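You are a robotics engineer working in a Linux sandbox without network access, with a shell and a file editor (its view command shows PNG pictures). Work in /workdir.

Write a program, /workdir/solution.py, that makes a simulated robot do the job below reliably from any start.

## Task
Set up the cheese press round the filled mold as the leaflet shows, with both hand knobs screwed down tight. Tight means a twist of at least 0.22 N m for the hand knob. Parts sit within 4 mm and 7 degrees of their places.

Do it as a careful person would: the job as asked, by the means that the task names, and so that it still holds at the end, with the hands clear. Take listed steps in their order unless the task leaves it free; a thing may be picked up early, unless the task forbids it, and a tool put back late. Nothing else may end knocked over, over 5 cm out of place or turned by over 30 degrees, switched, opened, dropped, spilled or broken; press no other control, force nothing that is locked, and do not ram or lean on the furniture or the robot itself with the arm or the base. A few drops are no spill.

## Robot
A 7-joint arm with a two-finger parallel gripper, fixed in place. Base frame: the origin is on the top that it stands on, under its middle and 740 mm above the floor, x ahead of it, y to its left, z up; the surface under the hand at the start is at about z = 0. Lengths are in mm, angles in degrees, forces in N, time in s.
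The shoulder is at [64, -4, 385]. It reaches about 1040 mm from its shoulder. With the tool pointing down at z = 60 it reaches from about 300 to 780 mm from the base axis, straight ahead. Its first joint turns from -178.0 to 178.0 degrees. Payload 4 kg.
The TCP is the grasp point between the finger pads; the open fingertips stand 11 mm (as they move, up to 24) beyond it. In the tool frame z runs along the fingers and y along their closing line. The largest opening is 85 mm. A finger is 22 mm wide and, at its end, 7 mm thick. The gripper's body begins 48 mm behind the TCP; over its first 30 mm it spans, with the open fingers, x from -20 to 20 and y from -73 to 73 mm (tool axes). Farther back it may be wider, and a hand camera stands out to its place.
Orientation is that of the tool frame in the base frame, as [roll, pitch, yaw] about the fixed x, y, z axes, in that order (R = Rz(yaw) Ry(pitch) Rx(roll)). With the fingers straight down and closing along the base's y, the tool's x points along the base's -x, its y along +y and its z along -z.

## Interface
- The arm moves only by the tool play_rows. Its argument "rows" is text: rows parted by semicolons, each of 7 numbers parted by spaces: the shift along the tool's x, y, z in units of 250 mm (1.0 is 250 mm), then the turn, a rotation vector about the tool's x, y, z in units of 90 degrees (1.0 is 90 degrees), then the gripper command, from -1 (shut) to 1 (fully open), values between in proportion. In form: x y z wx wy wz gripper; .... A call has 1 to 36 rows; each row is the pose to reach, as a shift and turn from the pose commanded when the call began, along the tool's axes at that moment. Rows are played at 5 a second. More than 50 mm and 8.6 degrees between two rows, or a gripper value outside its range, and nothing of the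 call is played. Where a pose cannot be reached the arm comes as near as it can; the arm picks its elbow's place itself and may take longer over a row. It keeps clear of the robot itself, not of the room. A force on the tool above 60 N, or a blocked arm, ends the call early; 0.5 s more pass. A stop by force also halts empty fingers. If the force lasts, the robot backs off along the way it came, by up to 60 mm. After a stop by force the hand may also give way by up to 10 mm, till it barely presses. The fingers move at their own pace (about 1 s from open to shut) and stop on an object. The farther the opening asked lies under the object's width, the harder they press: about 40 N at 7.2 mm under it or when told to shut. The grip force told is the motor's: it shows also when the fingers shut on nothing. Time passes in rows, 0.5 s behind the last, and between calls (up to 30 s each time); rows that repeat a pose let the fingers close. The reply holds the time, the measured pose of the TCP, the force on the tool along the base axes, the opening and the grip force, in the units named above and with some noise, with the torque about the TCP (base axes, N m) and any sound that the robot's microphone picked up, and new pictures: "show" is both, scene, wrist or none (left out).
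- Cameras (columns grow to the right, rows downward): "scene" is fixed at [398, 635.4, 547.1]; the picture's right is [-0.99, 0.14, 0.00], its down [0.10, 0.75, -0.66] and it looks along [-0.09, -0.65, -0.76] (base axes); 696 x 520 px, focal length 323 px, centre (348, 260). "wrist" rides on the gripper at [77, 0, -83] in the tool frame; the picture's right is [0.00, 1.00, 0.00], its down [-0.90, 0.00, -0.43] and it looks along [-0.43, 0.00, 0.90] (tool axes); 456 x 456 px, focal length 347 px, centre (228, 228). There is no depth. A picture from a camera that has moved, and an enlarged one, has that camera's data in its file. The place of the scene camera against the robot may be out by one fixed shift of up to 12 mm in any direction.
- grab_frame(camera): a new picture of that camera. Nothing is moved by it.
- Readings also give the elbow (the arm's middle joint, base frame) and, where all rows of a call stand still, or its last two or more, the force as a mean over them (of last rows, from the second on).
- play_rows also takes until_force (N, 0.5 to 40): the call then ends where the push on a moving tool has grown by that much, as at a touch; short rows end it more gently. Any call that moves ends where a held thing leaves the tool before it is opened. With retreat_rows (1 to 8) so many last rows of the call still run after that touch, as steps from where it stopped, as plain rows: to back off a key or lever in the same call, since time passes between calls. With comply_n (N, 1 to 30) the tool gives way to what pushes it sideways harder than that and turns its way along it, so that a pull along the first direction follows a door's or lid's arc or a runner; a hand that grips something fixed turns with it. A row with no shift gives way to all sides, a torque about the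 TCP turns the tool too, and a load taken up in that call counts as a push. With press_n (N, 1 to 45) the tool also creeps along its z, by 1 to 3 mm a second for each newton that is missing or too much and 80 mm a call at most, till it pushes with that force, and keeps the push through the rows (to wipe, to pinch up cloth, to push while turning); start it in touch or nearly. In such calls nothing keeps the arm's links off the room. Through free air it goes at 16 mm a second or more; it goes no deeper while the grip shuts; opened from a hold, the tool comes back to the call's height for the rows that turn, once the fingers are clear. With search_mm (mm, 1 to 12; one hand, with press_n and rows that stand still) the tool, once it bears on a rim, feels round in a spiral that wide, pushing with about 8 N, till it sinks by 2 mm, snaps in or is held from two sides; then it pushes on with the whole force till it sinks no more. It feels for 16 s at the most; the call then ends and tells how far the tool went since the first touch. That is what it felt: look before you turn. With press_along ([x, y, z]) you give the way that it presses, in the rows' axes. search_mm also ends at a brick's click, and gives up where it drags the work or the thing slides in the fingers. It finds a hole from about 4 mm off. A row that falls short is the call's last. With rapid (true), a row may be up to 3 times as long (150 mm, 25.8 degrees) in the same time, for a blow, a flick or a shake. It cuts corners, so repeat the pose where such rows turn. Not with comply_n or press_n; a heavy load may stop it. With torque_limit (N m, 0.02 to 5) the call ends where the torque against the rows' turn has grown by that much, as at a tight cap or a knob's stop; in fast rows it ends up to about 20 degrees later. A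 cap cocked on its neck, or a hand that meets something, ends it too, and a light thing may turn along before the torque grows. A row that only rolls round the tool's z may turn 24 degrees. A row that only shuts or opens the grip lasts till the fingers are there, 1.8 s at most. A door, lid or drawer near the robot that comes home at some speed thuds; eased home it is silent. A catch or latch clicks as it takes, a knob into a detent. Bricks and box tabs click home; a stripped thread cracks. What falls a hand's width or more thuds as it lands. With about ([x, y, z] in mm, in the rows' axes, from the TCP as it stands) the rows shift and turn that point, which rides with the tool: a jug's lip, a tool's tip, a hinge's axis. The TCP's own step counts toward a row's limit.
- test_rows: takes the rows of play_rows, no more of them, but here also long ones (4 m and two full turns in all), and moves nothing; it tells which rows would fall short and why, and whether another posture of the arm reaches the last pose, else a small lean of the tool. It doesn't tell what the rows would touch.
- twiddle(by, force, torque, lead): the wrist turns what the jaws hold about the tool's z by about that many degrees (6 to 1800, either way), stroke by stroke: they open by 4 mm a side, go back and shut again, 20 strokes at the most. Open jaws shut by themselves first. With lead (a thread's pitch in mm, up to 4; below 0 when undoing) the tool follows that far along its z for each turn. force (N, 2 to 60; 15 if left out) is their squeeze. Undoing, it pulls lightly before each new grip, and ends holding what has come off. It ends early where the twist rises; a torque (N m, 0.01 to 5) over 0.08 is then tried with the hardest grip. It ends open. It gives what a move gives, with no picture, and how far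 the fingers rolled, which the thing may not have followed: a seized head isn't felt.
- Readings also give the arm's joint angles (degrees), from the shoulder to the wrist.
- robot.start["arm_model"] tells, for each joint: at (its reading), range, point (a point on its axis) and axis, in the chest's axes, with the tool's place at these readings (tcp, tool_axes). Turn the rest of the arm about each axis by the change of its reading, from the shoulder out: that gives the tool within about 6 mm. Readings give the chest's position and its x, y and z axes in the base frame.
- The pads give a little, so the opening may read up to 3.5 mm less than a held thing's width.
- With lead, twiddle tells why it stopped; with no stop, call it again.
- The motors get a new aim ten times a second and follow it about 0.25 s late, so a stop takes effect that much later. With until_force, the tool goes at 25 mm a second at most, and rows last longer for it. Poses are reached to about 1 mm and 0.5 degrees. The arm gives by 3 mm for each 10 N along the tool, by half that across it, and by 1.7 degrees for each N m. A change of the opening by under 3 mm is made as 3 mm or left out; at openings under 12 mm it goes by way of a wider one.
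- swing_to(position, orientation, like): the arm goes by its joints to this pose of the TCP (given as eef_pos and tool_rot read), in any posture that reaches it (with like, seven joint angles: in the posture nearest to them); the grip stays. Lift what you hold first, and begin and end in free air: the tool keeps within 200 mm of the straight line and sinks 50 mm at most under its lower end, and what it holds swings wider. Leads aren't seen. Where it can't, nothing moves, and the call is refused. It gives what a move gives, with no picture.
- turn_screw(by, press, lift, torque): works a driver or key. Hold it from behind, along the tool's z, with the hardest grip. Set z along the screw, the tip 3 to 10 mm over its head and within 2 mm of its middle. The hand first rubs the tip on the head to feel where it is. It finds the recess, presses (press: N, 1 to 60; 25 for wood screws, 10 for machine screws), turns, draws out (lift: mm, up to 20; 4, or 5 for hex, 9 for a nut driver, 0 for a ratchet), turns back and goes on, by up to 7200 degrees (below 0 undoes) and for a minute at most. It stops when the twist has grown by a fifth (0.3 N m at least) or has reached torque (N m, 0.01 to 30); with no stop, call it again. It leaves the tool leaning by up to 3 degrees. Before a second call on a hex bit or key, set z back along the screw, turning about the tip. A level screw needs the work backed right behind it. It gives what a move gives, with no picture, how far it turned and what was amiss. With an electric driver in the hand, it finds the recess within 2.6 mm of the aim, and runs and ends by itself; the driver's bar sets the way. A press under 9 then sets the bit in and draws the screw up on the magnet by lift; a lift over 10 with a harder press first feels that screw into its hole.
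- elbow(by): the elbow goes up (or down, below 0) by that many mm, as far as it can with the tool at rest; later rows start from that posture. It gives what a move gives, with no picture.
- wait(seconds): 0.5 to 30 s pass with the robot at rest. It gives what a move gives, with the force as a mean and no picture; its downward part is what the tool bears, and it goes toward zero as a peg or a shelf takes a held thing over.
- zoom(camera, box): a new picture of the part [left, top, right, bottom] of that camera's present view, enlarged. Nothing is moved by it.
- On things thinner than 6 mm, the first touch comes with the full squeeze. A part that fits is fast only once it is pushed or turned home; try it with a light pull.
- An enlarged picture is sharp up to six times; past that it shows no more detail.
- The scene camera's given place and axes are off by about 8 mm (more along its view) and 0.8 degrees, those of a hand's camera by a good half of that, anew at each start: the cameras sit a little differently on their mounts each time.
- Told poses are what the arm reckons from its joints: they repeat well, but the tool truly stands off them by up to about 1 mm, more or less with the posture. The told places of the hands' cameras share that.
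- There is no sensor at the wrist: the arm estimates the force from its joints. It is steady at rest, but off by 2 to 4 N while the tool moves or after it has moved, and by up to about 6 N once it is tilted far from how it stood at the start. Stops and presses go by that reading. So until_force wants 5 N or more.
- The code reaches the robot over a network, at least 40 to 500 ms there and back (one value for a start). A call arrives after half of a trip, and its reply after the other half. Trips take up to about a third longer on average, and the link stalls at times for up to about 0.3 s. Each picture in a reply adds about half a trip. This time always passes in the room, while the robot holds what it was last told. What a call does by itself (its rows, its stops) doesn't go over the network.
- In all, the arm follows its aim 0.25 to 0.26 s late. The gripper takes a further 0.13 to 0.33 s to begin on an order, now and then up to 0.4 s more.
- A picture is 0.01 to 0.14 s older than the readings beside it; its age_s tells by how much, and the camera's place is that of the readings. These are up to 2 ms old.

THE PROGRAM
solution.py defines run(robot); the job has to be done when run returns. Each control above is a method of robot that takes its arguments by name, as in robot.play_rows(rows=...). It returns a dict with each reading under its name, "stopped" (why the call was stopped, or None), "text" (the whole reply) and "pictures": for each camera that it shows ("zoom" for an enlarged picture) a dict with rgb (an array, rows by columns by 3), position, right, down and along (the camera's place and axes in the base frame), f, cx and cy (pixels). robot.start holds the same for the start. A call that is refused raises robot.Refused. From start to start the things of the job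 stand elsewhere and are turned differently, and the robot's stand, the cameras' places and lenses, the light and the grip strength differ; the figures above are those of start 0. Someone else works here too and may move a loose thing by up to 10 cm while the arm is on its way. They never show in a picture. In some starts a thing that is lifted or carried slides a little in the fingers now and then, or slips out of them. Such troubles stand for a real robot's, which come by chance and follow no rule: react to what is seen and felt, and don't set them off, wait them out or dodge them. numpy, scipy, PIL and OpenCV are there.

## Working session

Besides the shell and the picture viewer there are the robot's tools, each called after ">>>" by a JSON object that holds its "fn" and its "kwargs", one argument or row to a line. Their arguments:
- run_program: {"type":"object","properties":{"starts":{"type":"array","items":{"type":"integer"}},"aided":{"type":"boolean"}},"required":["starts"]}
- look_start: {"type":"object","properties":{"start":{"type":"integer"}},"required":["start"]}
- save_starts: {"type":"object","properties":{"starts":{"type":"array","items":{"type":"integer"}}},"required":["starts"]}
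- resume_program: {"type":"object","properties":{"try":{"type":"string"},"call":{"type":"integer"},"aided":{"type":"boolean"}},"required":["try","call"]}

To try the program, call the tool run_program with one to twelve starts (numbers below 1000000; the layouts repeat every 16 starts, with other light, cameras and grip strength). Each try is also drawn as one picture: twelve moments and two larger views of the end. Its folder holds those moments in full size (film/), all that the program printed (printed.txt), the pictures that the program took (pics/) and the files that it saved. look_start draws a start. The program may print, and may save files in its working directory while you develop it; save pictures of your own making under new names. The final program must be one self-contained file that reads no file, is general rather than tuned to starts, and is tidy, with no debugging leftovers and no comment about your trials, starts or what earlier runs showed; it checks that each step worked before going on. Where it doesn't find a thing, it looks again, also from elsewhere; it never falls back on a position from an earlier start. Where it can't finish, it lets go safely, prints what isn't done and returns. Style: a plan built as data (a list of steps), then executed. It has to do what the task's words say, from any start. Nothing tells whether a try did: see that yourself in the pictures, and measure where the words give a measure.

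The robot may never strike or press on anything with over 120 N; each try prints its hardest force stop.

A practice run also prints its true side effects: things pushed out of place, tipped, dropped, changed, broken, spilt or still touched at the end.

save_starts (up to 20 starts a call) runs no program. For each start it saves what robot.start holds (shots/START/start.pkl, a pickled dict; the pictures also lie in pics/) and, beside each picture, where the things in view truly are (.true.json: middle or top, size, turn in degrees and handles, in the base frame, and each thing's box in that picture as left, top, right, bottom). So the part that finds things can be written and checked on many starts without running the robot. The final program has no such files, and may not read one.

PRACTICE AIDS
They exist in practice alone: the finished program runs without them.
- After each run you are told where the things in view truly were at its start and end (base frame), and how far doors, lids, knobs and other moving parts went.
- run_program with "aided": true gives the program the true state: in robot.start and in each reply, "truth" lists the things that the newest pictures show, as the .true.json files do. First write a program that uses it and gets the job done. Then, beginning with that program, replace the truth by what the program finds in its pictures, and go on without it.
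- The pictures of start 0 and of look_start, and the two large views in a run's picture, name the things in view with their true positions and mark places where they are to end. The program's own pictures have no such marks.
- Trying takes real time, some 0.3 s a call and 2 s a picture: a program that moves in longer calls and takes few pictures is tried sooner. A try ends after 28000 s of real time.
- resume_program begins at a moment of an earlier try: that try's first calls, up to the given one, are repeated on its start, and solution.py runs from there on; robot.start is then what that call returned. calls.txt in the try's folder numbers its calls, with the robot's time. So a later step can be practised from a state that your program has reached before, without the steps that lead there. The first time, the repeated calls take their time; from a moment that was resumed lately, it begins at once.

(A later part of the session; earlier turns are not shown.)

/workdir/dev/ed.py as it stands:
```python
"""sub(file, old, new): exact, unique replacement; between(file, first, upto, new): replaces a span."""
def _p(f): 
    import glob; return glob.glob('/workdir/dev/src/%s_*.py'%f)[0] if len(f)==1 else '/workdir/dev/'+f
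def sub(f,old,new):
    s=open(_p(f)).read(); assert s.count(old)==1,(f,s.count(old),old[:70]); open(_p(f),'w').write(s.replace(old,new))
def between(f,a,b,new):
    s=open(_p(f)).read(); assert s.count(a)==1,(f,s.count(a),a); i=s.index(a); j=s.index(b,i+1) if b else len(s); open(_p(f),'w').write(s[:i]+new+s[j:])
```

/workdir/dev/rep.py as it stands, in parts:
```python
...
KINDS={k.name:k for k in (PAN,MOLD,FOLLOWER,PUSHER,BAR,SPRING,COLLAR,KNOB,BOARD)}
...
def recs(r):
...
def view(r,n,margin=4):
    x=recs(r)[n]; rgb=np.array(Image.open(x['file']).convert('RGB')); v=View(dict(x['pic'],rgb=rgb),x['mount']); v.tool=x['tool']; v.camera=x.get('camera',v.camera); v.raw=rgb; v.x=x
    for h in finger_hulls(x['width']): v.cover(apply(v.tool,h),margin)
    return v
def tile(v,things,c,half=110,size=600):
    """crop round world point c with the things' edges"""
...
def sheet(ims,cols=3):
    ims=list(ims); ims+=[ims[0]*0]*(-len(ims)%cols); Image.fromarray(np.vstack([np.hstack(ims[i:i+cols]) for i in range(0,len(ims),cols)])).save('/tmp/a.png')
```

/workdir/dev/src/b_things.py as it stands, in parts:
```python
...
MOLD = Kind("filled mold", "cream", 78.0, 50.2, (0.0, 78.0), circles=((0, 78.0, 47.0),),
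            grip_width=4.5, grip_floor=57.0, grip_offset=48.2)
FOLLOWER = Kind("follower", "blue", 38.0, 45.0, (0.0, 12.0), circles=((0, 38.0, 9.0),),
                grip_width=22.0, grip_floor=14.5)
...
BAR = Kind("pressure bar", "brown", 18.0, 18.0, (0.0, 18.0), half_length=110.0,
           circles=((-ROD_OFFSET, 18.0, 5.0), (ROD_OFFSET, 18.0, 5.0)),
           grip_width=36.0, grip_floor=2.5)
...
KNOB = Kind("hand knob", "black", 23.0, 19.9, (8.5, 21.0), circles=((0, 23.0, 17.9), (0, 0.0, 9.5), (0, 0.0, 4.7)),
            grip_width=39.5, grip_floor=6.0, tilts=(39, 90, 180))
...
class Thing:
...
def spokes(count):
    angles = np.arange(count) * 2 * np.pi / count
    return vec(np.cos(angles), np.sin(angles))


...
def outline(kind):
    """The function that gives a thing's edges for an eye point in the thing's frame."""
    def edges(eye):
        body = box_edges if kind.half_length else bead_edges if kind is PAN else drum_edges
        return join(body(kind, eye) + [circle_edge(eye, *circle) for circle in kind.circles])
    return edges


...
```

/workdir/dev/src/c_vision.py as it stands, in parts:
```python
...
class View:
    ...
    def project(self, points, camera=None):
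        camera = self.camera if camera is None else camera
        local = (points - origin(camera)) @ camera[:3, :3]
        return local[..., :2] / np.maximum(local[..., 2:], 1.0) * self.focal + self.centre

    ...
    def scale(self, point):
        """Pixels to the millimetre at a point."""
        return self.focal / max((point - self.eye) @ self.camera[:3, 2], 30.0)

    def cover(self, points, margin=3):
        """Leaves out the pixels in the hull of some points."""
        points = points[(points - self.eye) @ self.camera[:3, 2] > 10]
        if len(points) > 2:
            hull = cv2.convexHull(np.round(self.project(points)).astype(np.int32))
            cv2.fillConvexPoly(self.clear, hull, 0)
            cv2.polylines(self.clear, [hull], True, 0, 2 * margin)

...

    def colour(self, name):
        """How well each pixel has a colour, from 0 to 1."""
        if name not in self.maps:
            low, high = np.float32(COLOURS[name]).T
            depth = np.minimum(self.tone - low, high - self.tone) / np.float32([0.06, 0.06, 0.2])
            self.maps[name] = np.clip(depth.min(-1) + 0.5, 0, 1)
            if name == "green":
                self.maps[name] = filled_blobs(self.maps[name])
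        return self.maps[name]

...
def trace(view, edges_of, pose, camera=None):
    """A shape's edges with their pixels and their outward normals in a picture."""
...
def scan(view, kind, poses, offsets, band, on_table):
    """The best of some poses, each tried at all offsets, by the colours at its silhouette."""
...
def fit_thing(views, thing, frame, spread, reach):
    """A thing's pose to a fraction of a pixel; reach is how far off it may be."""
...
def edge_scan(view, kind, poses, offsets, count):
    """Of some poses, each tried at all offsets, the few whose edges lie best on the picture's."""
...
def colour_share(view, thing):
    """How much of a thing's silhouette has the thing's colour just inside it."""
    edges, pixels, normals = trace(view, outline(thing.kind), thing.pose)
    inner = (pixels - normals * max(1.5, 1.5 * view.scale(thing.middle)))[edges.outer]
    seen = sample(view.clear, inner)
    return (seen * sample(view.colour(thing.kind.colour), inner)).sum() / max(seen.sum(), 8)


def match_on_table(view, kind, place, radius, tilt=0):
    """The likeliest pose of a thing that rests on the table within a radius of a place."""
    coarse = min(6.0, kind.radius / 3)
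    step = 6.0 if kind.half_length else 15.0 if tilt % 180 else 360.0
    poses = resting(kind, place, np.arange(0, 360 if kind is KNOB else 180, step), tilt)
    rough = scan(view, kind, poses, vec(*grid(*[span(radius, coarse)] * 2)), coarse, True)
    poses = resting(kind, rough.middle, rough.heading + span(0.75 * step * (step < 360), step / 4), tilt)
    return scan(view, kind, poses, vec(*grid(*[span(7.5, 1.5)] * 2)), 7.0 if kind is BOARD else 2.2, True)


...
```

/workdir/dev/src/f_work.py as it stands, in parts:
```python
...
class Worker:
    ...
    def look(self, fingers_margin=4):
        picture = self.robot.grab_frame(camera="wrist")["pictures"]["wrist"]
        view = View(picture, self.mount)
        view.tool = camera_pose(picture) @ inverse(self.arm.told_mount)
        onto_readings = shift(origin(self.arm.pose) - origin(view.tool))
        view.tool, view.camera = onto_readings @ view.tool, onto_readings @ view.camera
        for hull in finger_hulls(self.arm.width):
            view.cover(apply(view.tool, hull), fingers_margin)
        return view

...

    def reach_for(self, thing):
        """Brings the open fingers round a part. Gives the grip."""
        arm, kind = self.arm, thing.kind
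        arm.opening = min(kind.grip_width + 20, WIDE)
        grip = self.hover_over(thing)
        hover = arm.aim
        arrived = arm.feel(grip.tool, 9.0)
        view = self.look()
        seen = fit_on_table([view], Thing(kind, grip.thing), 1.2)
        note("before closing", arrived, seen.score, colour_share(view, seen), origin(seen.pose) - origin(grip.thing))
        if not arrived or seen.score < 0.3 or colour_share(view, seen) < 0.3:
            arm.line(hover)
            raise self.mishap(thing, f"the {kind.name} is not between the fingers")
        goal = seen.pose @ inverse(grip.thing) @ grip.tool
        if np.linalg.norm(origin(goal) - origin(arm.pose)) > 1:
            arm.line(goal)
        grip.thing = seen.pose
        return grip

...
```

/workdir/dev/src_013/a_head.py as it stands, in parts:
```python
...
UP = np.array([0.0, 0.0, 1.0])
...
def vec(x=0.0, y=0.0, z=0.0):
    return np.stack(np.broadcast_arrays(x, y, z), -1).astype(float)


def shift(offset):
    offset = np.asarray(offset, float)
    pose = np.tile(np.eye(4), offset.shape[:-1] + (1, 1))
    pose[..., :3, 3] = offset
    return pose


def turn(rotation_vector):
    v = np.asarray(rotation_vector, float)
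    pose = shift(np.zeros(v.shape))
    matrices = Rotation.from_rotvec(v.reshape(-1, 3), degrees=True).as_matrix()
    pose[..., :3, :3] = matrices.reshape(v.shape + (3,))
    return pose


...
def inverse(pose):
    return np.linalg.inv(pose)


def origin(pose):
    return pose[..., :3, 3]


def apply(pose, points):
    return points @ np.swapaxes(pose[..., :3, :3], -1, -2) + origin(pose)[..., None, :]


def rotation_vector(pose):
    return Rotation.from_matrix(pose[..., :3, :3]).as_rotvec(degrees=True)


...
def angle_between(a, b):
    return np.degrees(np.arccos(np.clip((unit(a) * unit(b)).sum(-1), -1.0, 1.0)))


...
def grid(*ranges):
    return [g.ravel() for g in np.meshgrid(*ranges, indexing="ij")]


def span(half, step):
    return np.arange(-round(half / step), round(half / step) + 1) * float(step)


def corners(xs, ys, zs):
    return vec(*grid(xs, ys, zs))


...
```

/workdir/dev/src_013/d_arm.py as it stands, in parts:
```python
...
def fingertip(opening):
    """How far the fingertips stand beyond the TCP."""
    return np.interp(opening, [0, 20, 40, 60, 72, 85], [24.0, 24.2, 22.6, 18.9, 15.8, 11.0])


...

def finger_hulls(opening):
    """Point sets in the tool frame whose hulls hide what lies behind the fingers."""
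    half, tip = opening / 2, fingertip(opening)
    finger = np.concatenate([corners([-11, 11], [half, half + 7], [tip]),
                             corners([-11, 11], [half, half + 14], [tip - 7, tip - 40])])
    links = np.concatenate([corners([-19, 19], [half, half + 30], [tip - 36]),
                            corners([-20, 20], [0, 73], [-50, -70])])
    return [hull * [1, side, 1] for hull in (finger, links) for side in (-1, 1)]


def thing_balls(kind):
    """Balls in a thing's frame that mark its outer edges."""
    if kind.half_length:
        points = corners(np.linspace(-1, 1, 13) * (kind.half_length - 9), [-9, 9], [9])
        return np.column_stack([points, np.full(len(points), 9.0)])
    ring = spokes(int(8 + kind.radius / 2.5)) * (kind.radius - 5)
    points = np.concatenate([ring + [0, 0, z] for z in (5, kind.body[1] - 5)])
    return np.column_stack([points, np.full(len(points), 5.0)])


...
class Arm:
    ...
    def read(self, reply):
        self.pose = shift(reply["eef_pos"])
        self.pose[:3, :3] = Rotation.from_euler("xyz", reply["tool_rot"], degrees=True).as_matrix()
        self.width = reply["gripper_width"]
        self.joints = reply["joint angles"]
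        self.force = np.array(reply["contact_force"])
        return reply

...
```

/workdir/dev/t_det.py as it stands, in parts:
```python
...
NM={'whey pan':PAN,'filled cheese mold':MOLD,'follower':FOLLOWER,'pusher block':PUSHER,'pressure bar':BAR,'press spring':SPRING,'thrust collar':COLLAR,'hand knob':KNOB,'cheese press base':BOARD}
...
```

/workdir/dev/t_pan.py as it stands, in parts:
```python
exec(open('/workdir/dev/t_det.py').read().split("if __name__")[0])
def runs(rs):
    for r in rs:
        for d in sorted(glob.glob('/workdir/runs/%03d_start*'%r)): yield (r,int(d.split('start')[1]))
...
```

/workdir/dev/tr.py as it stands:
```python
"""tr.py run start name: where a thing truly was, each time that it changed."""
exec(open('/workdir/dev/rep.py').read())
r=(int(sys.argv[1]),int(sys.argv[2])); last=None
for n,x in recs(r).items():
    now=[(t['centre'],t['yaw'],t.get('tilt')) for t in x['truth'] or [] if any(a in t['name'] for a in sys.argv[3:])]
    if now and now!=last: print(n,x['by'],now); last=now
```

```bash
cd /workdir/dev; cat > /tmp/e.py <<'E'
import sys; sys.path.insert(0,'/workdir/dev')
from ed import *
sub('c','def match_on_table(','''def find_in_fingers(view, held):
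    """A held thing's pose. It may have slid, mostly downwards, and swung between the pads."""
    kind, expected = held.kind, view.tool @ held.pose
    pivot = view.tool @ shift([0, 0, fingertip(kind.grip_width) - 8])
    loose = 1.0 * (kind is BAR or kind.grip_offset > 0)
    sags = [0.0, 5.0 * np.sign(held.pose[1, 3])] if kind.grip_offset else [0.0]
    poses = pivot @ turn(vec(*grid(sags, span(15, 2.5)))) @ inverse(pivot) @ expected
    x, z = grid(span(10, 0.75), np.arange(-9, 25, 0.75))
    down = np.arange(0, 25, 0.75)[:, None] * -UP
    guesses = (edge_scan(view, kind, poses, vec(x, 0, z) @ view.tool[:3, :3].T, 4)
               + edge_scan(view, kind, poses[np.abs(grid(sags, span(15, 2.5))[1]) < 1], down, 3))
    found = [fit_thing([view], Thing(kind, expected), pivot, (1, 0.5, 1, 1 + loose, 1.5, loose), 1.5)]
    found += [fit_thing([view], guess, pivot, (1.5, 0.5, 2, 1 + loose, 2, loose), 1.5) for guess in guesses]
    ranks = []
    for thing in found:
        change = inverse(pivot) @ thing.pose @ inverse(expected) @ pivot
        thing.score = np.sqrt(thing.score * max(scan(view, kind, [thing.pose], np.zeros((1, 3)), 1.5, False).score, 0))
        ranks.append(thing.score - 0.015 * abs(change[0, 3]) - 0.003 * abs(change[2, 3])
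                     - 0.008 * abs(rotation_vector(change)[1]) - 0.05 * (thing is not found[0]))
    return found[np.argmax(ranks)]


def match_on_table(''')
E
python3 /tmp/e.py; cat > t_hand.py <<'E'
exec(open('/workdir/dev/t_pan.py').read().split("if __name__=='__main__':\n    both")[0])
INV={v.name:k for k,v in NM.items()}
from collections import defaultdict
import time
O=defaultdict(list); t0=time.time(); c=0
for r in runs([int(a) for a in sys.argv[1:]]):
    for n,x in recs(r).items():
        if x['held'] and ('bring_over' in x['by'] or 'set_aside' in x['by']):
            k=KINDS[x['held'][0]]; m=Thing(k,x['tool']@x['held'][1]).middle
            T=[t for t in x['truth'] or [] if t['name']==INV[k.name] and np.linalg.norm(np.array(t['centre'])-m)<30]
            if not T: continue
            s=find_in_fingers(view(r,n),Thing(k,x['held'][1])); c+=1; C=np.array(T[0]['centre'])
            d=(C-s.middle)@x['tool'][:3,:3]; d[1]*=np.sign(x['held'][1][1,3]) or 1; tl=angle_between(s.pose[:3,2],UP)
            O[k.name].append([*d,s.score])
            if np.linalg.norm(d*[1,1,.5])>2 or np.linalg.norm(C-m)>4 or s.score<.6: print(r,n,k.name,'slid',(C-m)@x['tool'][:3,:3],'err',d,'tilt',T[0]['tilt'],'%.1f score %.2f'%(tl,s.score))
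for k,a in O.items():
    a=np.array(a); print(k,len(a),'median',np.median(a,0),'mad',np.median(np.abs(a-np.median(a,0)),0),'min score %.2f'%a[:,3].min())
print((time.time()-t0)/c)
E
python3 t_hand.py 10 13 14
```

```text
(10, 5) 49 hand knob slid [-0.35  0.26  0.27] err [-0.55  0.2   1.01] tilt 0 0.4 score 0.52
(10, 5) 52 hand knob slid [-0.67  0.4   0.3 ] err [-0.44  0.28  1.02] tilt 0 0.5 score 0.45
(10, 5) 53 hand knob slid [ -3.2    1.01 -17.19] err [ 3.85  0.87 -7.72] tilt 1 2.5 score 0.54
(13, 2) 39 spring slid [ 0.34 -0.2  -0.55] err [ 2.7  -0.73 -3.6 ] tilt 0 2.0 score 0.78
(13, 6) 13 whey pan slid [ 1.41 -0.79  2.08] err [ 1.66 -0.67  3.02] tilt 2 0.9 score 0.69
(13, 9) 12 whey pan slid [-0.45 -0.5  -0.15] err [ 0.39  0.43 -6.4 ] tilt 7 5.0 score 0.72
(13, 9) 16 filled mold slid [-0.63 -0.03  0.81] err [0.24 0.3  0.39] tilt 0 0.7 score 0.58
(13, 9) 39 spring slid [ 0.52  0.21 -0.27] err [ 2.47  0.46 -2.38] tilt 0 1.8 score 0.87
(14, 11) 25 follower slid [-0.39 -0.2  17.9 ] err [ 0.27 -0.3  -1.29] tilt 0 0.5 score 0.96
(14, 11) 26 follower slid [-7.27 -1.32  7.49] err [-0.41 -1.09 -0.83] tilt 3 3.6 score 0.91
(14, 32) 13 whey pan slid [0.17 1.15 4.48] err [-0.35 -0.81 -9.85] tilt 2 6.9 score 0.86
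(14, 32) 73 hand knob slid [0.08 0.77 7.14] err [-0.3  -0.53 -0.76] tilt 4 3.1 score 0.79
(14, 36) 13 whey pan slid [-1.28 -1.36 14.4 ] err [ 0.52 -0.95 -4.94] tilt 6 5.5 score 0.82
(14, 36) 14 whey pan slid [-1.58 -1.66 17.08] err [-0.91 -1.53  0.19] tilt 8 6.5 score 0.80
(14, 36) 15 whey pan slid [-2.24 -0.64 17.24] err [-0.81 -0.37 10.4 ] tilt 6 11.2 score 0.76
(14, 36) 16 whey pan slid [-2.82 -1.72 17.15] err [ 0.21 -0.92  3.  ] tilt 6 5.7 score 0.78
(14, 36) 49 spring slid [-1.53 -0.12 -0.67] err [-4.82 -0.54  3.21] tilt 0 3.6 score 0.90
(14, 36) 68 hand knob slid [-1.34 -1.07  4.92] err [-0.38 -0.99 -1.5 ] tilt 6 2.7 score 0.80
(14, 36) 69 hand knob slid [-11.57  -0.35 -19.1 ] err [-11.71  -0.33 -18.93] tilt 11 0.6 score 0.00
(14, 44) 12 whey pan slid [-1.32 -0.45  6.69] err [ 1.25 -0.15 -1.71] tilt 12 11.0 score 0.78
(14, 44) 58 hand knob slid [-0.02 -0.33 -1.16] err [ 0.38 -0.29 -1.13] tilt 0 0.6 score 0.52
(14, 44) 61 hand knob slid [ 0.88 -0.29 -1.22] err [ 1.62 -0.22 -1.8 ] tilt 0 0.1 score 0.54
(14, 46) 77 hand knob slid [-1.21  0.68  0.23] err [-1.04  0.54  0.39] tilt 0 0.2 score 0.53
whey pan 15 median [ 0.39 -0.72  0.62  0.78] mad [0.45 0.35 1.09 0.04] min score 0.69
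filled mold 13 median [ 0.21 -0.24 -0.58  0.82] mad [0.31 0.33 0.65 0.05] min score 0.58
follower 15 median [ 0.05  0.01 -0.45  0.92] mad [0.22 0.28 0.38 0.02] min score 0.87
pusher block 15 median [ 0.09  0.02 -0.31  0.96] mad [0.24 0.32 0.54 0.01] min score 0.86
pressure bar 14 median [-0.22 -0.24 -0.78  0.88] mad [0.25 0.34 0.37 0.04] min score 0.70
spring 27 median [ 0.55 -0.2  -0.41  0.87] mad [0.52 0.33 0.6  0.01] min score 0.78
thrust collar 24 median [ 0.29 -0.01 -0.44  0.98] mad [0.36 0.42 0.37 0.02] min score 0.91
hand knob 32 median [-0.34 -0.08 -0.18  0.77] mad [0.31 0.32 0.7  0.09] min score 0.00
0.4011110059676632
```

```bash
cd /workdir/dev; cat > /tmp/e.py <<'E'
import sys; sys.path.insert(0,'/workdir/dev')
from ed import *
between('c','    def cover(self, points, margin=3):','    def colour(self, name):','''    def hull_mask(self, points, margin):
        mask = np.zeros_like(self.clear)
        points = points[(points - self.eye) @ self.camera[:3, 2] > 10]
        if len(points) > 2:
            hull = cv2.convexHull(np.round(self.project(points)).astype(np.int32))
            cv2.fillConvexPoly(mask, hull, 1)
            cv2.polylines(mask, [hull], True, 1, max(2 * margin, 1))
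        return mask

    def cover(self, points, margin=3):
        """Leaves out the pixels in the hull of some points."""
        self.clear *= 1 - self.hull_mask(points, margin)

    def cover_dark(self, points, margin):
        """Leaves out the dark pixels in the hull of some points."""
        dark = cv2.morphologyEx(np.float32(self.tone[..., 2] < -0.45), cv2.MORPH_CLOSE, np.ones((15, 15)))
        self.clear *= 1 - self.hull_mask(points, margin) * cv2.dilate(dark, np.ones((2 * margin + 1,) * 2))

    def keep_only(self, points):
        """Leaves out the pixels outside the hull of some points."""
        self.clear *= self.hull_mask(points, 0)

''')
between('d','def finger_hulls(','def thing_balls(','''def cover_hand(view, opening, margin):
    """Leaves the fingers and their links out of a picture of the hand camera."""
    half, tip = opening / 2, fingertip(opening)
    finger = np.concatenate([corners([-11, 11], [half, half + 7], [tip]),
                             corners([-11, 11], [half, half + 14], [tip - 7, tip - 40])])
    links = np.concatenate([corners([-19, 19], [half, half + 30], [tip - 36]),
                            corners([-20, 20], [0, 73], [-50, -70])])
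    for side in ([1, 1, 1], [1, -1, 1]):
        view.cover(apply(view.tool, finger * side), margin)
        view.cover_dark(apply(view.tool, links * side), margin)


''')
sub('f','''        for hull in finger_hulls(self.arm.width):
            view.cover(apply(view.tool, hull), fingers_margin)
''','''        cover_hand(view, self.arm.width, fingers_margin)
''')
sub('rep.py',"    for h in finger_hulls(x['width']): v.cover(apply(v.tool,h),margin)\n","    cover_hand(v,x['width'],margin)\n")
sub('c','''        ranks.append(thing.score - 0.015 * abs(change[0, 3]) - 0.003 * abs(change[2, 3])
                     - 0.008 * abs(rotation_vector(change)[1]) - 0.05 * (thing is not found[0]))''','''        ranks.append(thing.score - 0.025 * abs(change[0, 3]) - 0.003 * abs(change[2, 3])
                     - 0.008 * abs(rotation_vector(change)[1]) - 0.08 * (thing is not found[0]))''')
E
python3 /tmp/e.py; python3 t_hand.py 10 13 14; cat > /tmp/t.py <<'E'
exec(open('/workdir/dev/rep.py').read())
ims=[]
for r,n in (((14,36),13),((14,32),13),((14,44),12),((13,9),12),((14,44),58),((14,46),77)):
    v=view(r,n); x=v.x; k=KINDS[x['held'][0]]; s=find_in_fingers(v,Thing(k,x['held'][1])); im=v.raw.copy()
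    if k is KNOB: im=np.uint8(np.clip(im*1.8,0,255))
    im[cv2.morphologyEx(np.uint8(v.clear>.5),cv2.MORPH_GRADIENT,np.ones((2,2),np.uint8))>0]=(255,255,0)
    e,px,_=trace(v,outline(k),s.pose)
    for u in px[e.seen]: cv2.circle(im,tuple(int(c) for c in u*16),18,(255,0,255),-1,cv2.LINE_AA,4)
    ims.append(im)
sheet(ims,3)
E
python3 /tmp/t.py
```

```text
(10, 5) 49 hand knob slid [-0.35  0.26  0.27] err [-0.55  0.2   1.01] tilt 0 0.4 score 0.52
(10, 5) 52 hand knob slid [-0.67  0.4   0.3 ] err [-0.44  0.28  1.02] tilt 0 0.5 score 0.45
(10, 5) 53 hand knob slid [ -3.2    1.01 -17.19] err [ 3.85  0.87 -7.72] tilt 1 2.5 score 0.54
(13, 2) 39 spring slid [ 0.34 -0.2  -0.55] err [ 4.61 -0.75 -6.57] tilt 0 2.8 score 0.86
(13, 9) 12 whey pan slid [-0.45 -0.5  -0.15] err [ 0.49 -0.08 -6.78] tilt 7 4.0 score 0.75
(13, 9) 16 filled mold slid [-0.63 -0.03  0.81] err [0.2  0.35 0.69] tilt 0 0.6 score 0.58
(14, 11) 25 follower slid [-0.39 -0.2  17.9 ] err [ 0.27 -0.3  -1.29] tilt 0 0.5 score 0.96
(14, 11) 26 follower slid [-7.27 -1.32  7.49] err [-0.41 -1.08 -0.82] tilt 3 3.6 score 0.92
(14, 32) 13 whey pan slid [0.17 1.15 4.48] err [-0.13 -1.28 -0.53] tilt 2 0.5 score 0.79
(14, 32) 73 hand knob slid [0.08 0.77 7.14] err [-0.24 -0.52 -0.84] tilt 4 2.9 score 0.79
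(14, 36) 13 whey pan slid [-1.28 -1.36 14.4 ] err [ 0.64 -0.52 -1.01] tilt 6 6.4 score 0.84
(14, 36) 14 whey pan slid [-1.58 -1.66 17.08] err [ 1.14 -0.99  7.81] tilt 8 7.8 score 0.78
(14, 36) 15 whey pan slid [-2.24 -0.64 17.24] err [-0.81 -0.37 10.4 ] tilt 6 11.2 score 0.76
(14, 36) 16 whey pan slid [-2.82 -1.72 17.15] err [-0.38 -1.04  8.19] tilt 6 7.2 score 0.75
(14, 36) 49 spring slid [-1.53 -0.12 -0.67] err [-4.82 -0.54  3.21] tilt 0 3.6 score 0.90
(14, 36) 68 hand knob slid [-1.34 -1.07  4.92] err [-0.38 -0.99 -1.5 ] tilt 6 2.7 score 0.80
(14, 36) 69 hand knob slid [-11.57  -0.35 -19.1 ] err [-11.71  -0.33 -18.93] tilt 11 0.6 score 0.00
(14, 44) 12 whey pan slid [-1.32 -0.45  6.69] err [ 1.25 -0.15 -1.71] tilt 12 11.0 score 0.79
(14, 44) 58 hand knob slid [-0.02 -0.33 -1.16] err [ 0.38 -0.29 -1.13] tilt 0 0.6 score 0.52
(14, 44) 61 hand knob slid [ 0.88 -0.29 -1.22] err [ 1.62 -0.22 -1.8 ] tilt 0 0.1 score 0.54
(14, 46) 77 hand knob slid [-1.21  0.68  0.23] err [-1.04  0.54  0.39] tilt 0 0.2 score 0.53
whey pan 15 median [ 0.53 -0.68  0.46  0.79] mad [0.55 0.36 1.   0.05] min score 0.73
filled mold 13 median [ 0.18 -0.24 -0.45  0.83] mad [0.26 0.34 0.55 0.06] min score 0.58
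follower 15 median [ 0.05  0.01 -0.48  0.92] mad [0.21 0.26 0.34 0.02] min score 0.87
pusher block 15 median [ 0.09  0.02 -0.29  0.96] mad [0.25 0.32 0.51 0.01] min score 0.85
pressure bar 14 median [-0.14 -0.26 -0.6   0.92] mad [0.24 0.28 0.52 0.02] min score 0.84
spring 27 median [ 0.37 -0.2  -0.41  0.87] mad [0.65 0.33 0.6  0.01] min score 0.81
thrust collar 24 median [ 0.29 -0.01 -0.44  0.98] mad [0.36 0.42 0.37 0.02] min score 0.91
hand knob 32 median [-0.31 -0.08 -0.18  0.77] mad [0.33 0.32 0.7  0.09] min score 0.00
0.3693339624712544
```

View /tmp/a.png

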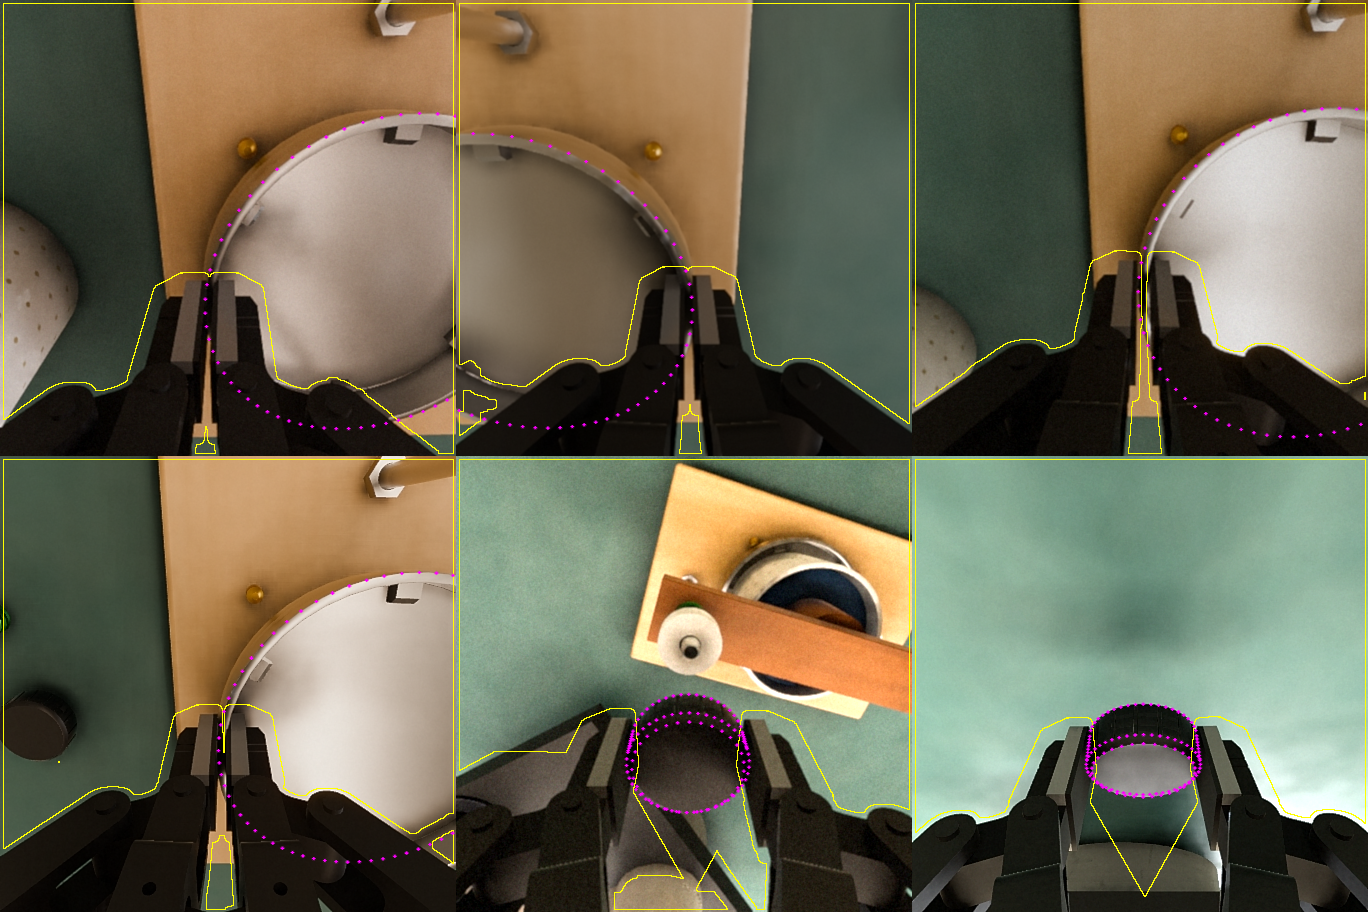

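```bash
cd /workdir/dev; cat > t_seat.py <<'E'
exec(open('/workdir/dev/t_pan.py').read().split("if __name__=='__main__':\n    both")[0])
INV={v.name:k for k,v in NM.items()}
from collections import defaultdict
O=defaultdict(list)
for r in runs([int(a) for a in sys.argv[1:]]):
    R=recs(r)
    for n,x in R.items():
        if x['by'].startswith('add_part') and not x['held'] and n+1 in R and len(R[n+1]['fitted'])>len(x['fitted']):
            name,P=R[n+1]['fitted'][-1]; k=KINDS[name]; v=view(r,n)
            T=[t for t in x['truth'] or [] if t['name']==INV[name] and np.linalg.norm(np.array(t['centre'])-Thing(k,P).middle)<30]
            if k is FOLLOWER: v.keep_only(apply(x['fitted'][-1][1], spokes(32) * 45.5 + MOLD.height * UP))
            s=fit_thing([v],Thing(k,P),P,(2,2,3,2,2,1.*(k is BAR)),4.0)
            O[name].append([*(s.middle-T[0]['centre']),s.pose[2,3]-P[2,3],angle_between(s.pose[:3,2],UP),T[0]['tilt'],s.score,colour_share(v,s)] if T else [np.nan]*8)
for k,a in O.items():
    a=np.array(a); print(k,len(a),'\n  min',np.nanmin(a,0),'\n  max',np.nanmax(a,0))
E
python3 t_seat.py 10 13 14
```

```text
whey pan 12 
  min [-2.18 -1.46 -4.06 -4.73  0.87  0.    0.87  1.  ] 
  max [ 1.12  2.09 -0.44 -0.73  3.58  0.    0.96  1.  ]
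filled mold 12 
  min [-1.22 -0.84 -1.85 -0.49  0.06  0.    0.8   0.84] 
  max [ 1.08  0.64  0.01 -0.01  0.3   0.    0.98  0.98]
follower 12 
  min [-1.27 -0.57 -1.33 -1.32  0.07  0.    0.8   0.87] 
  max [0.78 1.49 1.15 2.35 1.43 0.   0.98 1.  ]
pusher block 12 
  min [-0.78 -1.26 -1.64 -0.4   0.06  0.    0.95  0.71] 
  max [0.38 0.78 0.56 0.04 0.44 0.   0.99 0.76]
pressure bar 11 
  min [-0.83 -0.89 -1.92 -1.12  0.09  0.    0.84  0.97] 
  max [0.43 0.54 0.37 0.03 0.91 0.   0.93 1.  ]
spring 22 
  min [-1.81 -1.94 -5.59 -9.12  0.54  0.    0.55  0.63] 
  max [ 1.23  0.79  4.57 -0.48  6.39  5.    0.81  0.96]
thrust collar 22 
  min [-0.86 -0.99 -0.24 -4.29  0.28  0.    0.89  1.  ] 
  max [  0.81   1.11   1.8    0.95   3.5  180.     0.98   1.  ]
```

```bash
cd /workdir/dev; python3 tr.py 14 8 collar | tail -12 | cut -c1-150; grep -h -E "\] knob " ../runs/014_start{8,11,44,46}/notes.log | cut -d' ' -f5 | paste -sd' '; grep -h rests ../runs/014_start{8,11,44,46,32}/notes.log | cut -c1-140; cat > /tmp/t.py <<'E'
exec(open('/workdir/dev/rep.py').read())
R=recs((14,8)); ims=[]
for n,x in R.items():
    if 'reach_for' in x['by'] or 'bring_over' in x['by']:
        T=[t for t in x['truth'] if t['name']=='thrust collar' and np.linalg.norm(np.array(t['centre'])-origin(x['tool']))<40]
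        if T: v=view((14,8),n); im=tile(v,[],T[0]['centre'],half=22*v.scale(np.array(T[0]['centre'])),size=300); cv2.putText(im,'%d tilt %d'%(n,T[0]['tilt']),(5,20),0,.6,(255,255,0),2); ims.append(im)
sheet(ims,len(ims))
E
python3 /tmp/t.py
```

```text
2 find_press/carry_out [([382.0, -265.0, 6.0], -131.0, 0), ([486.0, -327.0, 6.0], -104.0, 0)]
70 bring_over/lower_onto [([298.0, 118.0, 245.0], -46.0, 180), ([486.0, -327.0, 6.0], -104.0, 0)]
71 add_part/carry_out [([313.0, 126.0, 204.0], -45.0, 180), ([486.0, -327.0, 6.0], -104.0, 0)]
72 add_part/carry_out [([313.0, 127.0, 202.0], -45.0, 180), ([486.0, -327.0, 6.0], -104.0, 0)]
77 bring_over/lower_onto [([313.0, 127.0, 202.0], -45.0, 180), ([425.0, -1.0, 245.0], -67.0, 0)]
78 add_part/carry_out [([313.0, 125.0, 211.0], -45.0, 178), ([441.0, -1.0, 198.0], -67.0, 0)]
79 add_part/carry_out [([313.0, 125.0, 211.0], -45.0, 178), ([440.0, -1.0, 198.0], -69.0, 4)]
83 look_at_table/measure [([313.0, 126.0, 202.0], -44.0, 180), ([439.0, -1.0, 202.0], -70.0, 0)]
86 take_knob/tighten [([313.0, 126.0, 202.0], -44.0, 180), ([439.0, -2.0, 202.0], -70.0, 0)]
87 take_knob/tighten [([313.0, 125.0, 203.0], -44.0, 180), ([440.0, -1.0, 202.0], -70.0, 0)]
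88 take_knob/tighten [([313.0, 126.0, 202.0], -45.0, 180), ([439.0, -1.0, 202.0], -70.0, 0)]
0.82 0.85 0.85 0.76 0.84 0.78 0.81 0.74 0.84 0.85 0.83 0.86 0.83 0.79 0.79 0.82 0.84
[376 c247 p67] rests [(0, 0.92), (0, 0.92), (90, 0.54), (90, 0.52)]
[416 c273 p74] rests [(0, 0.92), (0, 0.92), (90, 0.53), (90, 0.5)]
[753 c301 p71] rests [(0, 0.0), (0, 0.0), (39, 0.0), (39, 0.09), (90, 0.07), (90, 0.1), (180, 0.0), (180, 0.0)]
[763 c308 p73] rests [(0, 0.81), (0, 0.81), (39, 0.78), (39, 0.76), (90, 0.44), (90, 0.46), (180, 0.72), (180, 0.72)]
[806 c329 p78] rests [(0, 0.84), (0, 0.84), (39, 0.48), (39, 0.52), (90, 0.59), (90, 0.61), (180, 0.53), (180, 0.44)]
[168 c108 p31] rests [(0, 0.96), (0, 0.96), (90, 0.35), (90, 0.41)]
[250 c153 p42] rests [(0, 0.0), (0, 0.0), (90, 0.0), (90, 0.0)]
[265 c160 p44] rests [(0, 0.91), (0, 0.91), (90, 0.34), (90, 0.36)]
[307 c185 p51] rests [(0, 0.88), (0, 0.88), (90, 0.35), (90, 0.33)]
```

View /tmp/a.png

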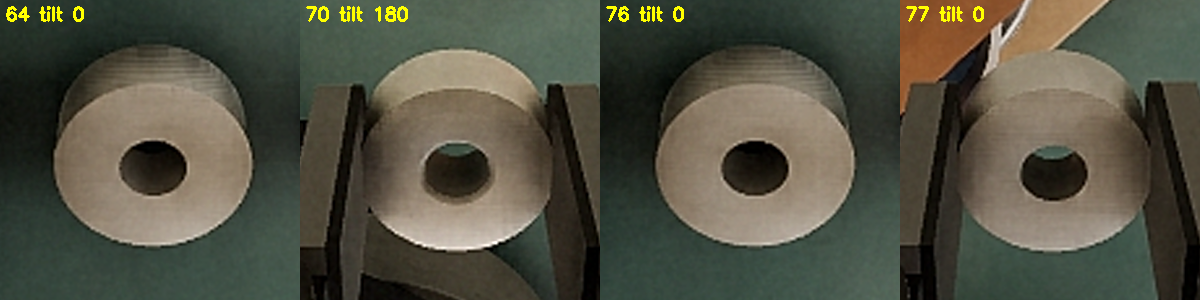

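```bash
cd /workdir/dev && wc -l src/*.py && cat src/a_head.py src/b_things.py
```

```text
  102 src/a_head.py
  169 src/b_things.py
  362 src/c_vision.py
  216 src/d_arm.py
  132 src/e_room.py
  649 src/f_work.py
 1630 total
"""Sets up the cheese press round the filled mold and screws both hand knobs tight.

The hand camera is calibrated on the press, the table is surveyed, and the steps of
PLAN are carried out in the leaflet's order. Lengths are in mm and angles in degrees;
a pose is a 4 x 4 matrix in the robot's base frame.
"""
from dataclasses import dataclass

import cv2
import numpy as np
from scipy.spatial.transform import Rotation


class Setback(Exception):
    """Something went otherwise than meant; the step may be tried again."""


# ---------------------------------------------------------------- poses

UP = np.array([0.0, 0.0, 1.0])


def unit(v):
    return v / np.maximum(np.linalg.norm(v, axis=-1, keepdims=True), 1e-9)


def wrap(angle):
    return (angle + 180.0) % 360.0 - 180.0


def vec(x=0.0, y=0.0, z=0.0):
    return np.stack(np.broadcast_arrays(x, y, z), -1).astype(float)


def shift(offset):
    offset = np.asarray(offset, float)
    pose = np.tile(np.eye(4), offset.shape[:-1] + (1, 1))
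    pose[..., :3, 3] = offset
    return pose


def turn(rotation_vector):
    v = np.asarray(rotation_vector, float)
    pose = shift(np.zeros(v.shape))
    matrices = Rotation.from_rotvec(v.reshape(-1, 3), degrees=True).as_matrix()
    pose[..., :3, :3] = matrices.reshape(v.shape + (3,))
    return pose


def nudge(six):
    return shift(six[:3]) @ turn(six[3:])


def inverse(pose):
    return np.linalg.inv(pose)


def origin(pose):
    return pose[..., :3, 3]


def apply(pose, points):
    return points @ np.swapaxes(pose[..., :3, :3], -1, -2) + origin(pose)[..., None, :]


def rotation_vector(pose):
    return Rotation.from_matrix(pose[..., :3, :3]).as_rotvec(degrees=True)


def bearing(v):
    return np.degrees(np.arctan2(v[..., 1], v[..., 0]))


def angle_between(a, b):
    return np.degrees(np.arccos(np.clip((unit(a) * unit(b)).sum(-1), -1.0, 1.0)))


def righting(axis):
    """The least turn that sets an axis upright."""
    return turn(unit(np.cross(axis, UP)) * angle_between(axis, UP))


def grid(*ranges):
    return [g.ravel() for g in np.meshgrid(*ranges, indexing="ij")]


def span(half, step):
    return np.arange(-round(half / step), round(half / step) + 1) * float(step)


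def corners(xs, ys, zs):
    return vec(*grid(xs, ys, zs))


FINGERS_DOWN = turn([180.0, 0.0, 0.0])


def stance(heading, lean=0.0):
    """Fingers down, the camera on the side of heading, the wrist leant towards it."""
    return turn(vec(z=heading)) @ turn(vec(y=lean)) @ FINGERS_DOWN


# ---------------------------------------------------------------- the things

@dataclass(frozen=True)
class Kind:
    """A thing's shape in its own frame: z up, the origin under its middle."""
    name: str
    colour: str
    height: float
    radius: float               # of a round body; half the width of a long one
    body: tuple                 # the heights between which the main body lies
    half_length: float = 0.0    # of a long body
    circles: tuple = ()         # further edges, on its top or its foot: (x, z, radius)
    grip_width: float = 0.0
    grip_floor: float = 0.0     # the fingertips stay above this height
    grip_offset: float = 0.0    # from the axis to the wall, for things held by their wall
    tilts: tuple = ()           # in which it may lie after a fall; without 180, its ends are alike


ROD_OFFSET, ROD_RADIUS, ROD_TOP, BOARD_TOP = 90.0, 4.0, 217.0, 32.0
PIN_OFFSET, PIN_RADIUS, PIN_TOP = 47.2, 3.5, 42.0

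BOARD = Kind("press base", "wood", BOARD_TOP, 85.0, (9.4, 30.6), half_length=125.0)
PAN = Kind("whey pan", "steel", 20.0, 62.3, (0.0, 20.0), grip_width=3.8, grip_floor=5.5, grip_offset=60.5)
MOLD = Kind("filled mold", "cream", 78.0, 50.2, (0.0, 78.0), circles=((0, 78.0, 47.0),),
            grip_width=4.5, grip_floor=57.0, grip_offset=48.2)
FOLLOWER = Kind("follower", "blue", 38.0, 45.0, (0.0, 12.0), circles=((0, 38.0, 9.0),),
                grip_width=22.0, grip_floor=14.5)
PUSHER = Kind("pusher block", "brown", 46.0, 24.0, (0.0, 46.0), circles=((0, 46.0, 11.8), (0, 0.0, 11.8)),
              grip_width=48.0, grip_floor=20.0, tilts=(90,))
BAR = Kind("pressure bar", "brown", 18.0, 18.0, (0.0, 18.0), half_length=110.0,
           circles=((-ROD_OFFSET, 18.0, 5.0), (ROD_OFFSET, 18.0, 5.0)),
           grip_width=36.0, grip_floor=2.5)
SPRING = Kind("spring", "green", 34.0, 8.5, (0.0, 34.0), grip_width=17.0, grip_floor=12.0, tilts=(90,))
COLLAR = Kind("thrust collar", "white", 11.0, 14.0, (0.0, 11.0), circles=((0, 11.0, 4.5), (0, 0.0, 4.5)),
              grip_width=28.0, grip_floor=2.0, tilts=(90,))
KNOB = Kind("hand knob", "black", 23.0, 19.9, (8.5, 21.0), circles=((0, 23.0, 17.9), (0, 0.0, 9.5), (0, 0.0, 4.7)),
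            grip_width=39.5, grip_floor=6.0, tilts=(39, 90, 180))

LEAFLET_WIDTH, LEAFLET_DEPTH, LEAFLET_HEIGHT, LEAFLET_LEAN = 420.0, 195.0, 266.0, 27.0


@dataclass(eq=False)
class Thing:
    kind: Kind
    pose: np.ndarray
    score: float = 0.0

    @property
    def middle(self):
        return apply(self.pose, vec(z=[self.kind.height / 2]))[0]

    @property
    def tilt(self):
        """The nearest of the tilts in which it can rest."""
        now = angle_between(self.pose[:3, 2], UP)
        return min((0, *self.kind.tilts), key=lambda tilt: abs(tilt - now))

    @property
    def heading(self):
        return bearing(self.pose[:3, 1]) - 90


@dataclass
class Edges:
    """Sample points on a shape's edges, as seen from one eye point."""
    points: np.ndarray
    tangents: np.ndarray
    seen: np.ndarray
    outer: np.ndarray           # on the silhouette


def join(pieces):
    columns = [[p[0], np.broadcast_to(p[1], p[0].shape),
                np.broadcast_to(p[2], len(p[0])), np.broadcast_to(p[3], len(p[0]))]
               for p in pieces]
    return Edges(*(np.concatenate(column) for column in zip(*columns)))


def spokes(count):
    angles = np.arange(count) * 2 * np.pi / count
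    return vec(np.cos(angles), np.sin(angles))


def circle_edge(eye, x, z, radius):
    out = spokes(16 if radius < 8 else 32)
    return out * radius + [x, 0, z], np.cross(UP, out), (eye[2] > z) == (z > 0), False


def flank_edges(eye, x, radius, low, high):
    """The two lines along which an upright cylinder's side turns out of sight."""
    distance = np.hypot(eye[0] - x, eye[1])
    angles, heights = grid(np.array([-1, 1]) * np.arccos(min(radius / distance, 1.0))
                           + np.arctan2(eye[1], eye[0] - x), np.linspace(low, high, 10)[1:-1])
    points = vec(x + radius * np.cos(angles), radius * np.sin(angles), heights)
    return points, UP, distance - radius > 0.15 * abs(eye[2] - high)


def drum_edges(kind, eye):
    low, high = kind.body
    out = spokes(48)
    side = out @ eye > kind.radius
    pieces = [(out * kind.radius + [0, 0, z], np.cross(UP, out), side | cap, side != cap)
              for z, cap in ((low, eye[2] < low), (high, eye[2] > high))]
    return pieces + [flank_edges(eye, 0.0, kind.radius, low, high) + (True,)]


def bead_edges(kind, eye):
    """The outer side of a rolled rim."""
    out, thickness = spokes(72), kind.radius - kind.grip_offset
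    core, along = out * kind.grip_offset + [0, 0, kind.height - thickness], np.cross(UP, out)
    return [(core + thickness * unit(np.cross(along, eye - core)), along, True, True)]


def box_edges(kind, eye):
    low, high = kind.body
    pieces = []
    for out in spokes(4):
        along = np.cross(UP, out)
        depth, length = (np.abs(v[:2]) @ [kind.half_length, kind.radius] for v in (out, along))
        line = out * depth + np.linspace(4 - length, length - 4, 8 + int(length / 6))[:, None] * along
        side = out @ eye > depth
        for z, cap in ((low, eye[2] < low), (high, eye[2] > high)):
            pieces.append((line + [0, 0, z], along, side | cap, side != cap))
    return pieces


def outline(kind):
    """The function that gives a thing's edges for an eye point in the thing's frame."""
    def edges(eye):
        body = box_edges if kind.half_length else bead_edges if kind is PAN else drum_edges
        return join(body(kind, eye) + [circle_edge(eye, *circle) for circle in kind.circles])
    return edges


def press_outline(bare_from):
    """The board's silhouette and the rods' ends, which are bare above the given heights."""
    def edges(eye):
        pieces = [(p, t, seen & outer, outer) for p, t, seen, outer in box_edges(BOARD, eye)]
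        for x, low in bare_from.items():
            low = min(max(low, ROD_TOP - 32), ROD_TOP - 4)
            pieces.append(circle_edge(eye, x, ROD_TOP, 3.0))
            pieces.append(flank_edges(eye, x, ROD_RADIUS, low, ROD_TOP - 3) + (False,))
        return join(pieces)
    return edges


def mismatch(first, second):
    """How far apart two poses of a thing put its corners."""
    points = hull_points(first.kind)
    return np.linalg.norm(apply(first.pose, points) - apply(second.pose, points), axis=1).max()


def hull_points(kind):
    """Points whose convex hull holds the thing."""
    if kind.half_length:
        return corners([-kind.half_length, kind.half_length], [-kind.radius, kind.radius],
                       [0, kind.height])
    ring = spokes(16) * kind.radius
    foot, top = ring * (0.48 if kind is KNOB else 1.0), ring * (0.25 if kind is FOLLOWER else 1.0)
    return np.concatenate([foot, ring + kind.body[0] * UP, ring + kind.body[1] * UP, top + kind.height * UP])


def resting(kind, place, heading=0.0, tilt=0.0):
    """The pose of a thing on the table with its middle over a place, tilted towards a heading."""
    pose = turn(vec(y=tilt)) @ shift(-kind.height / 2 * UP)
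    lowest = apply(pose, hull_points(kind))[..., 2].min(-1)
    return shift(vec(place[..., 0], place[..., 1], -lowest)) @ turn(vec(z=heading)) @ pose
```

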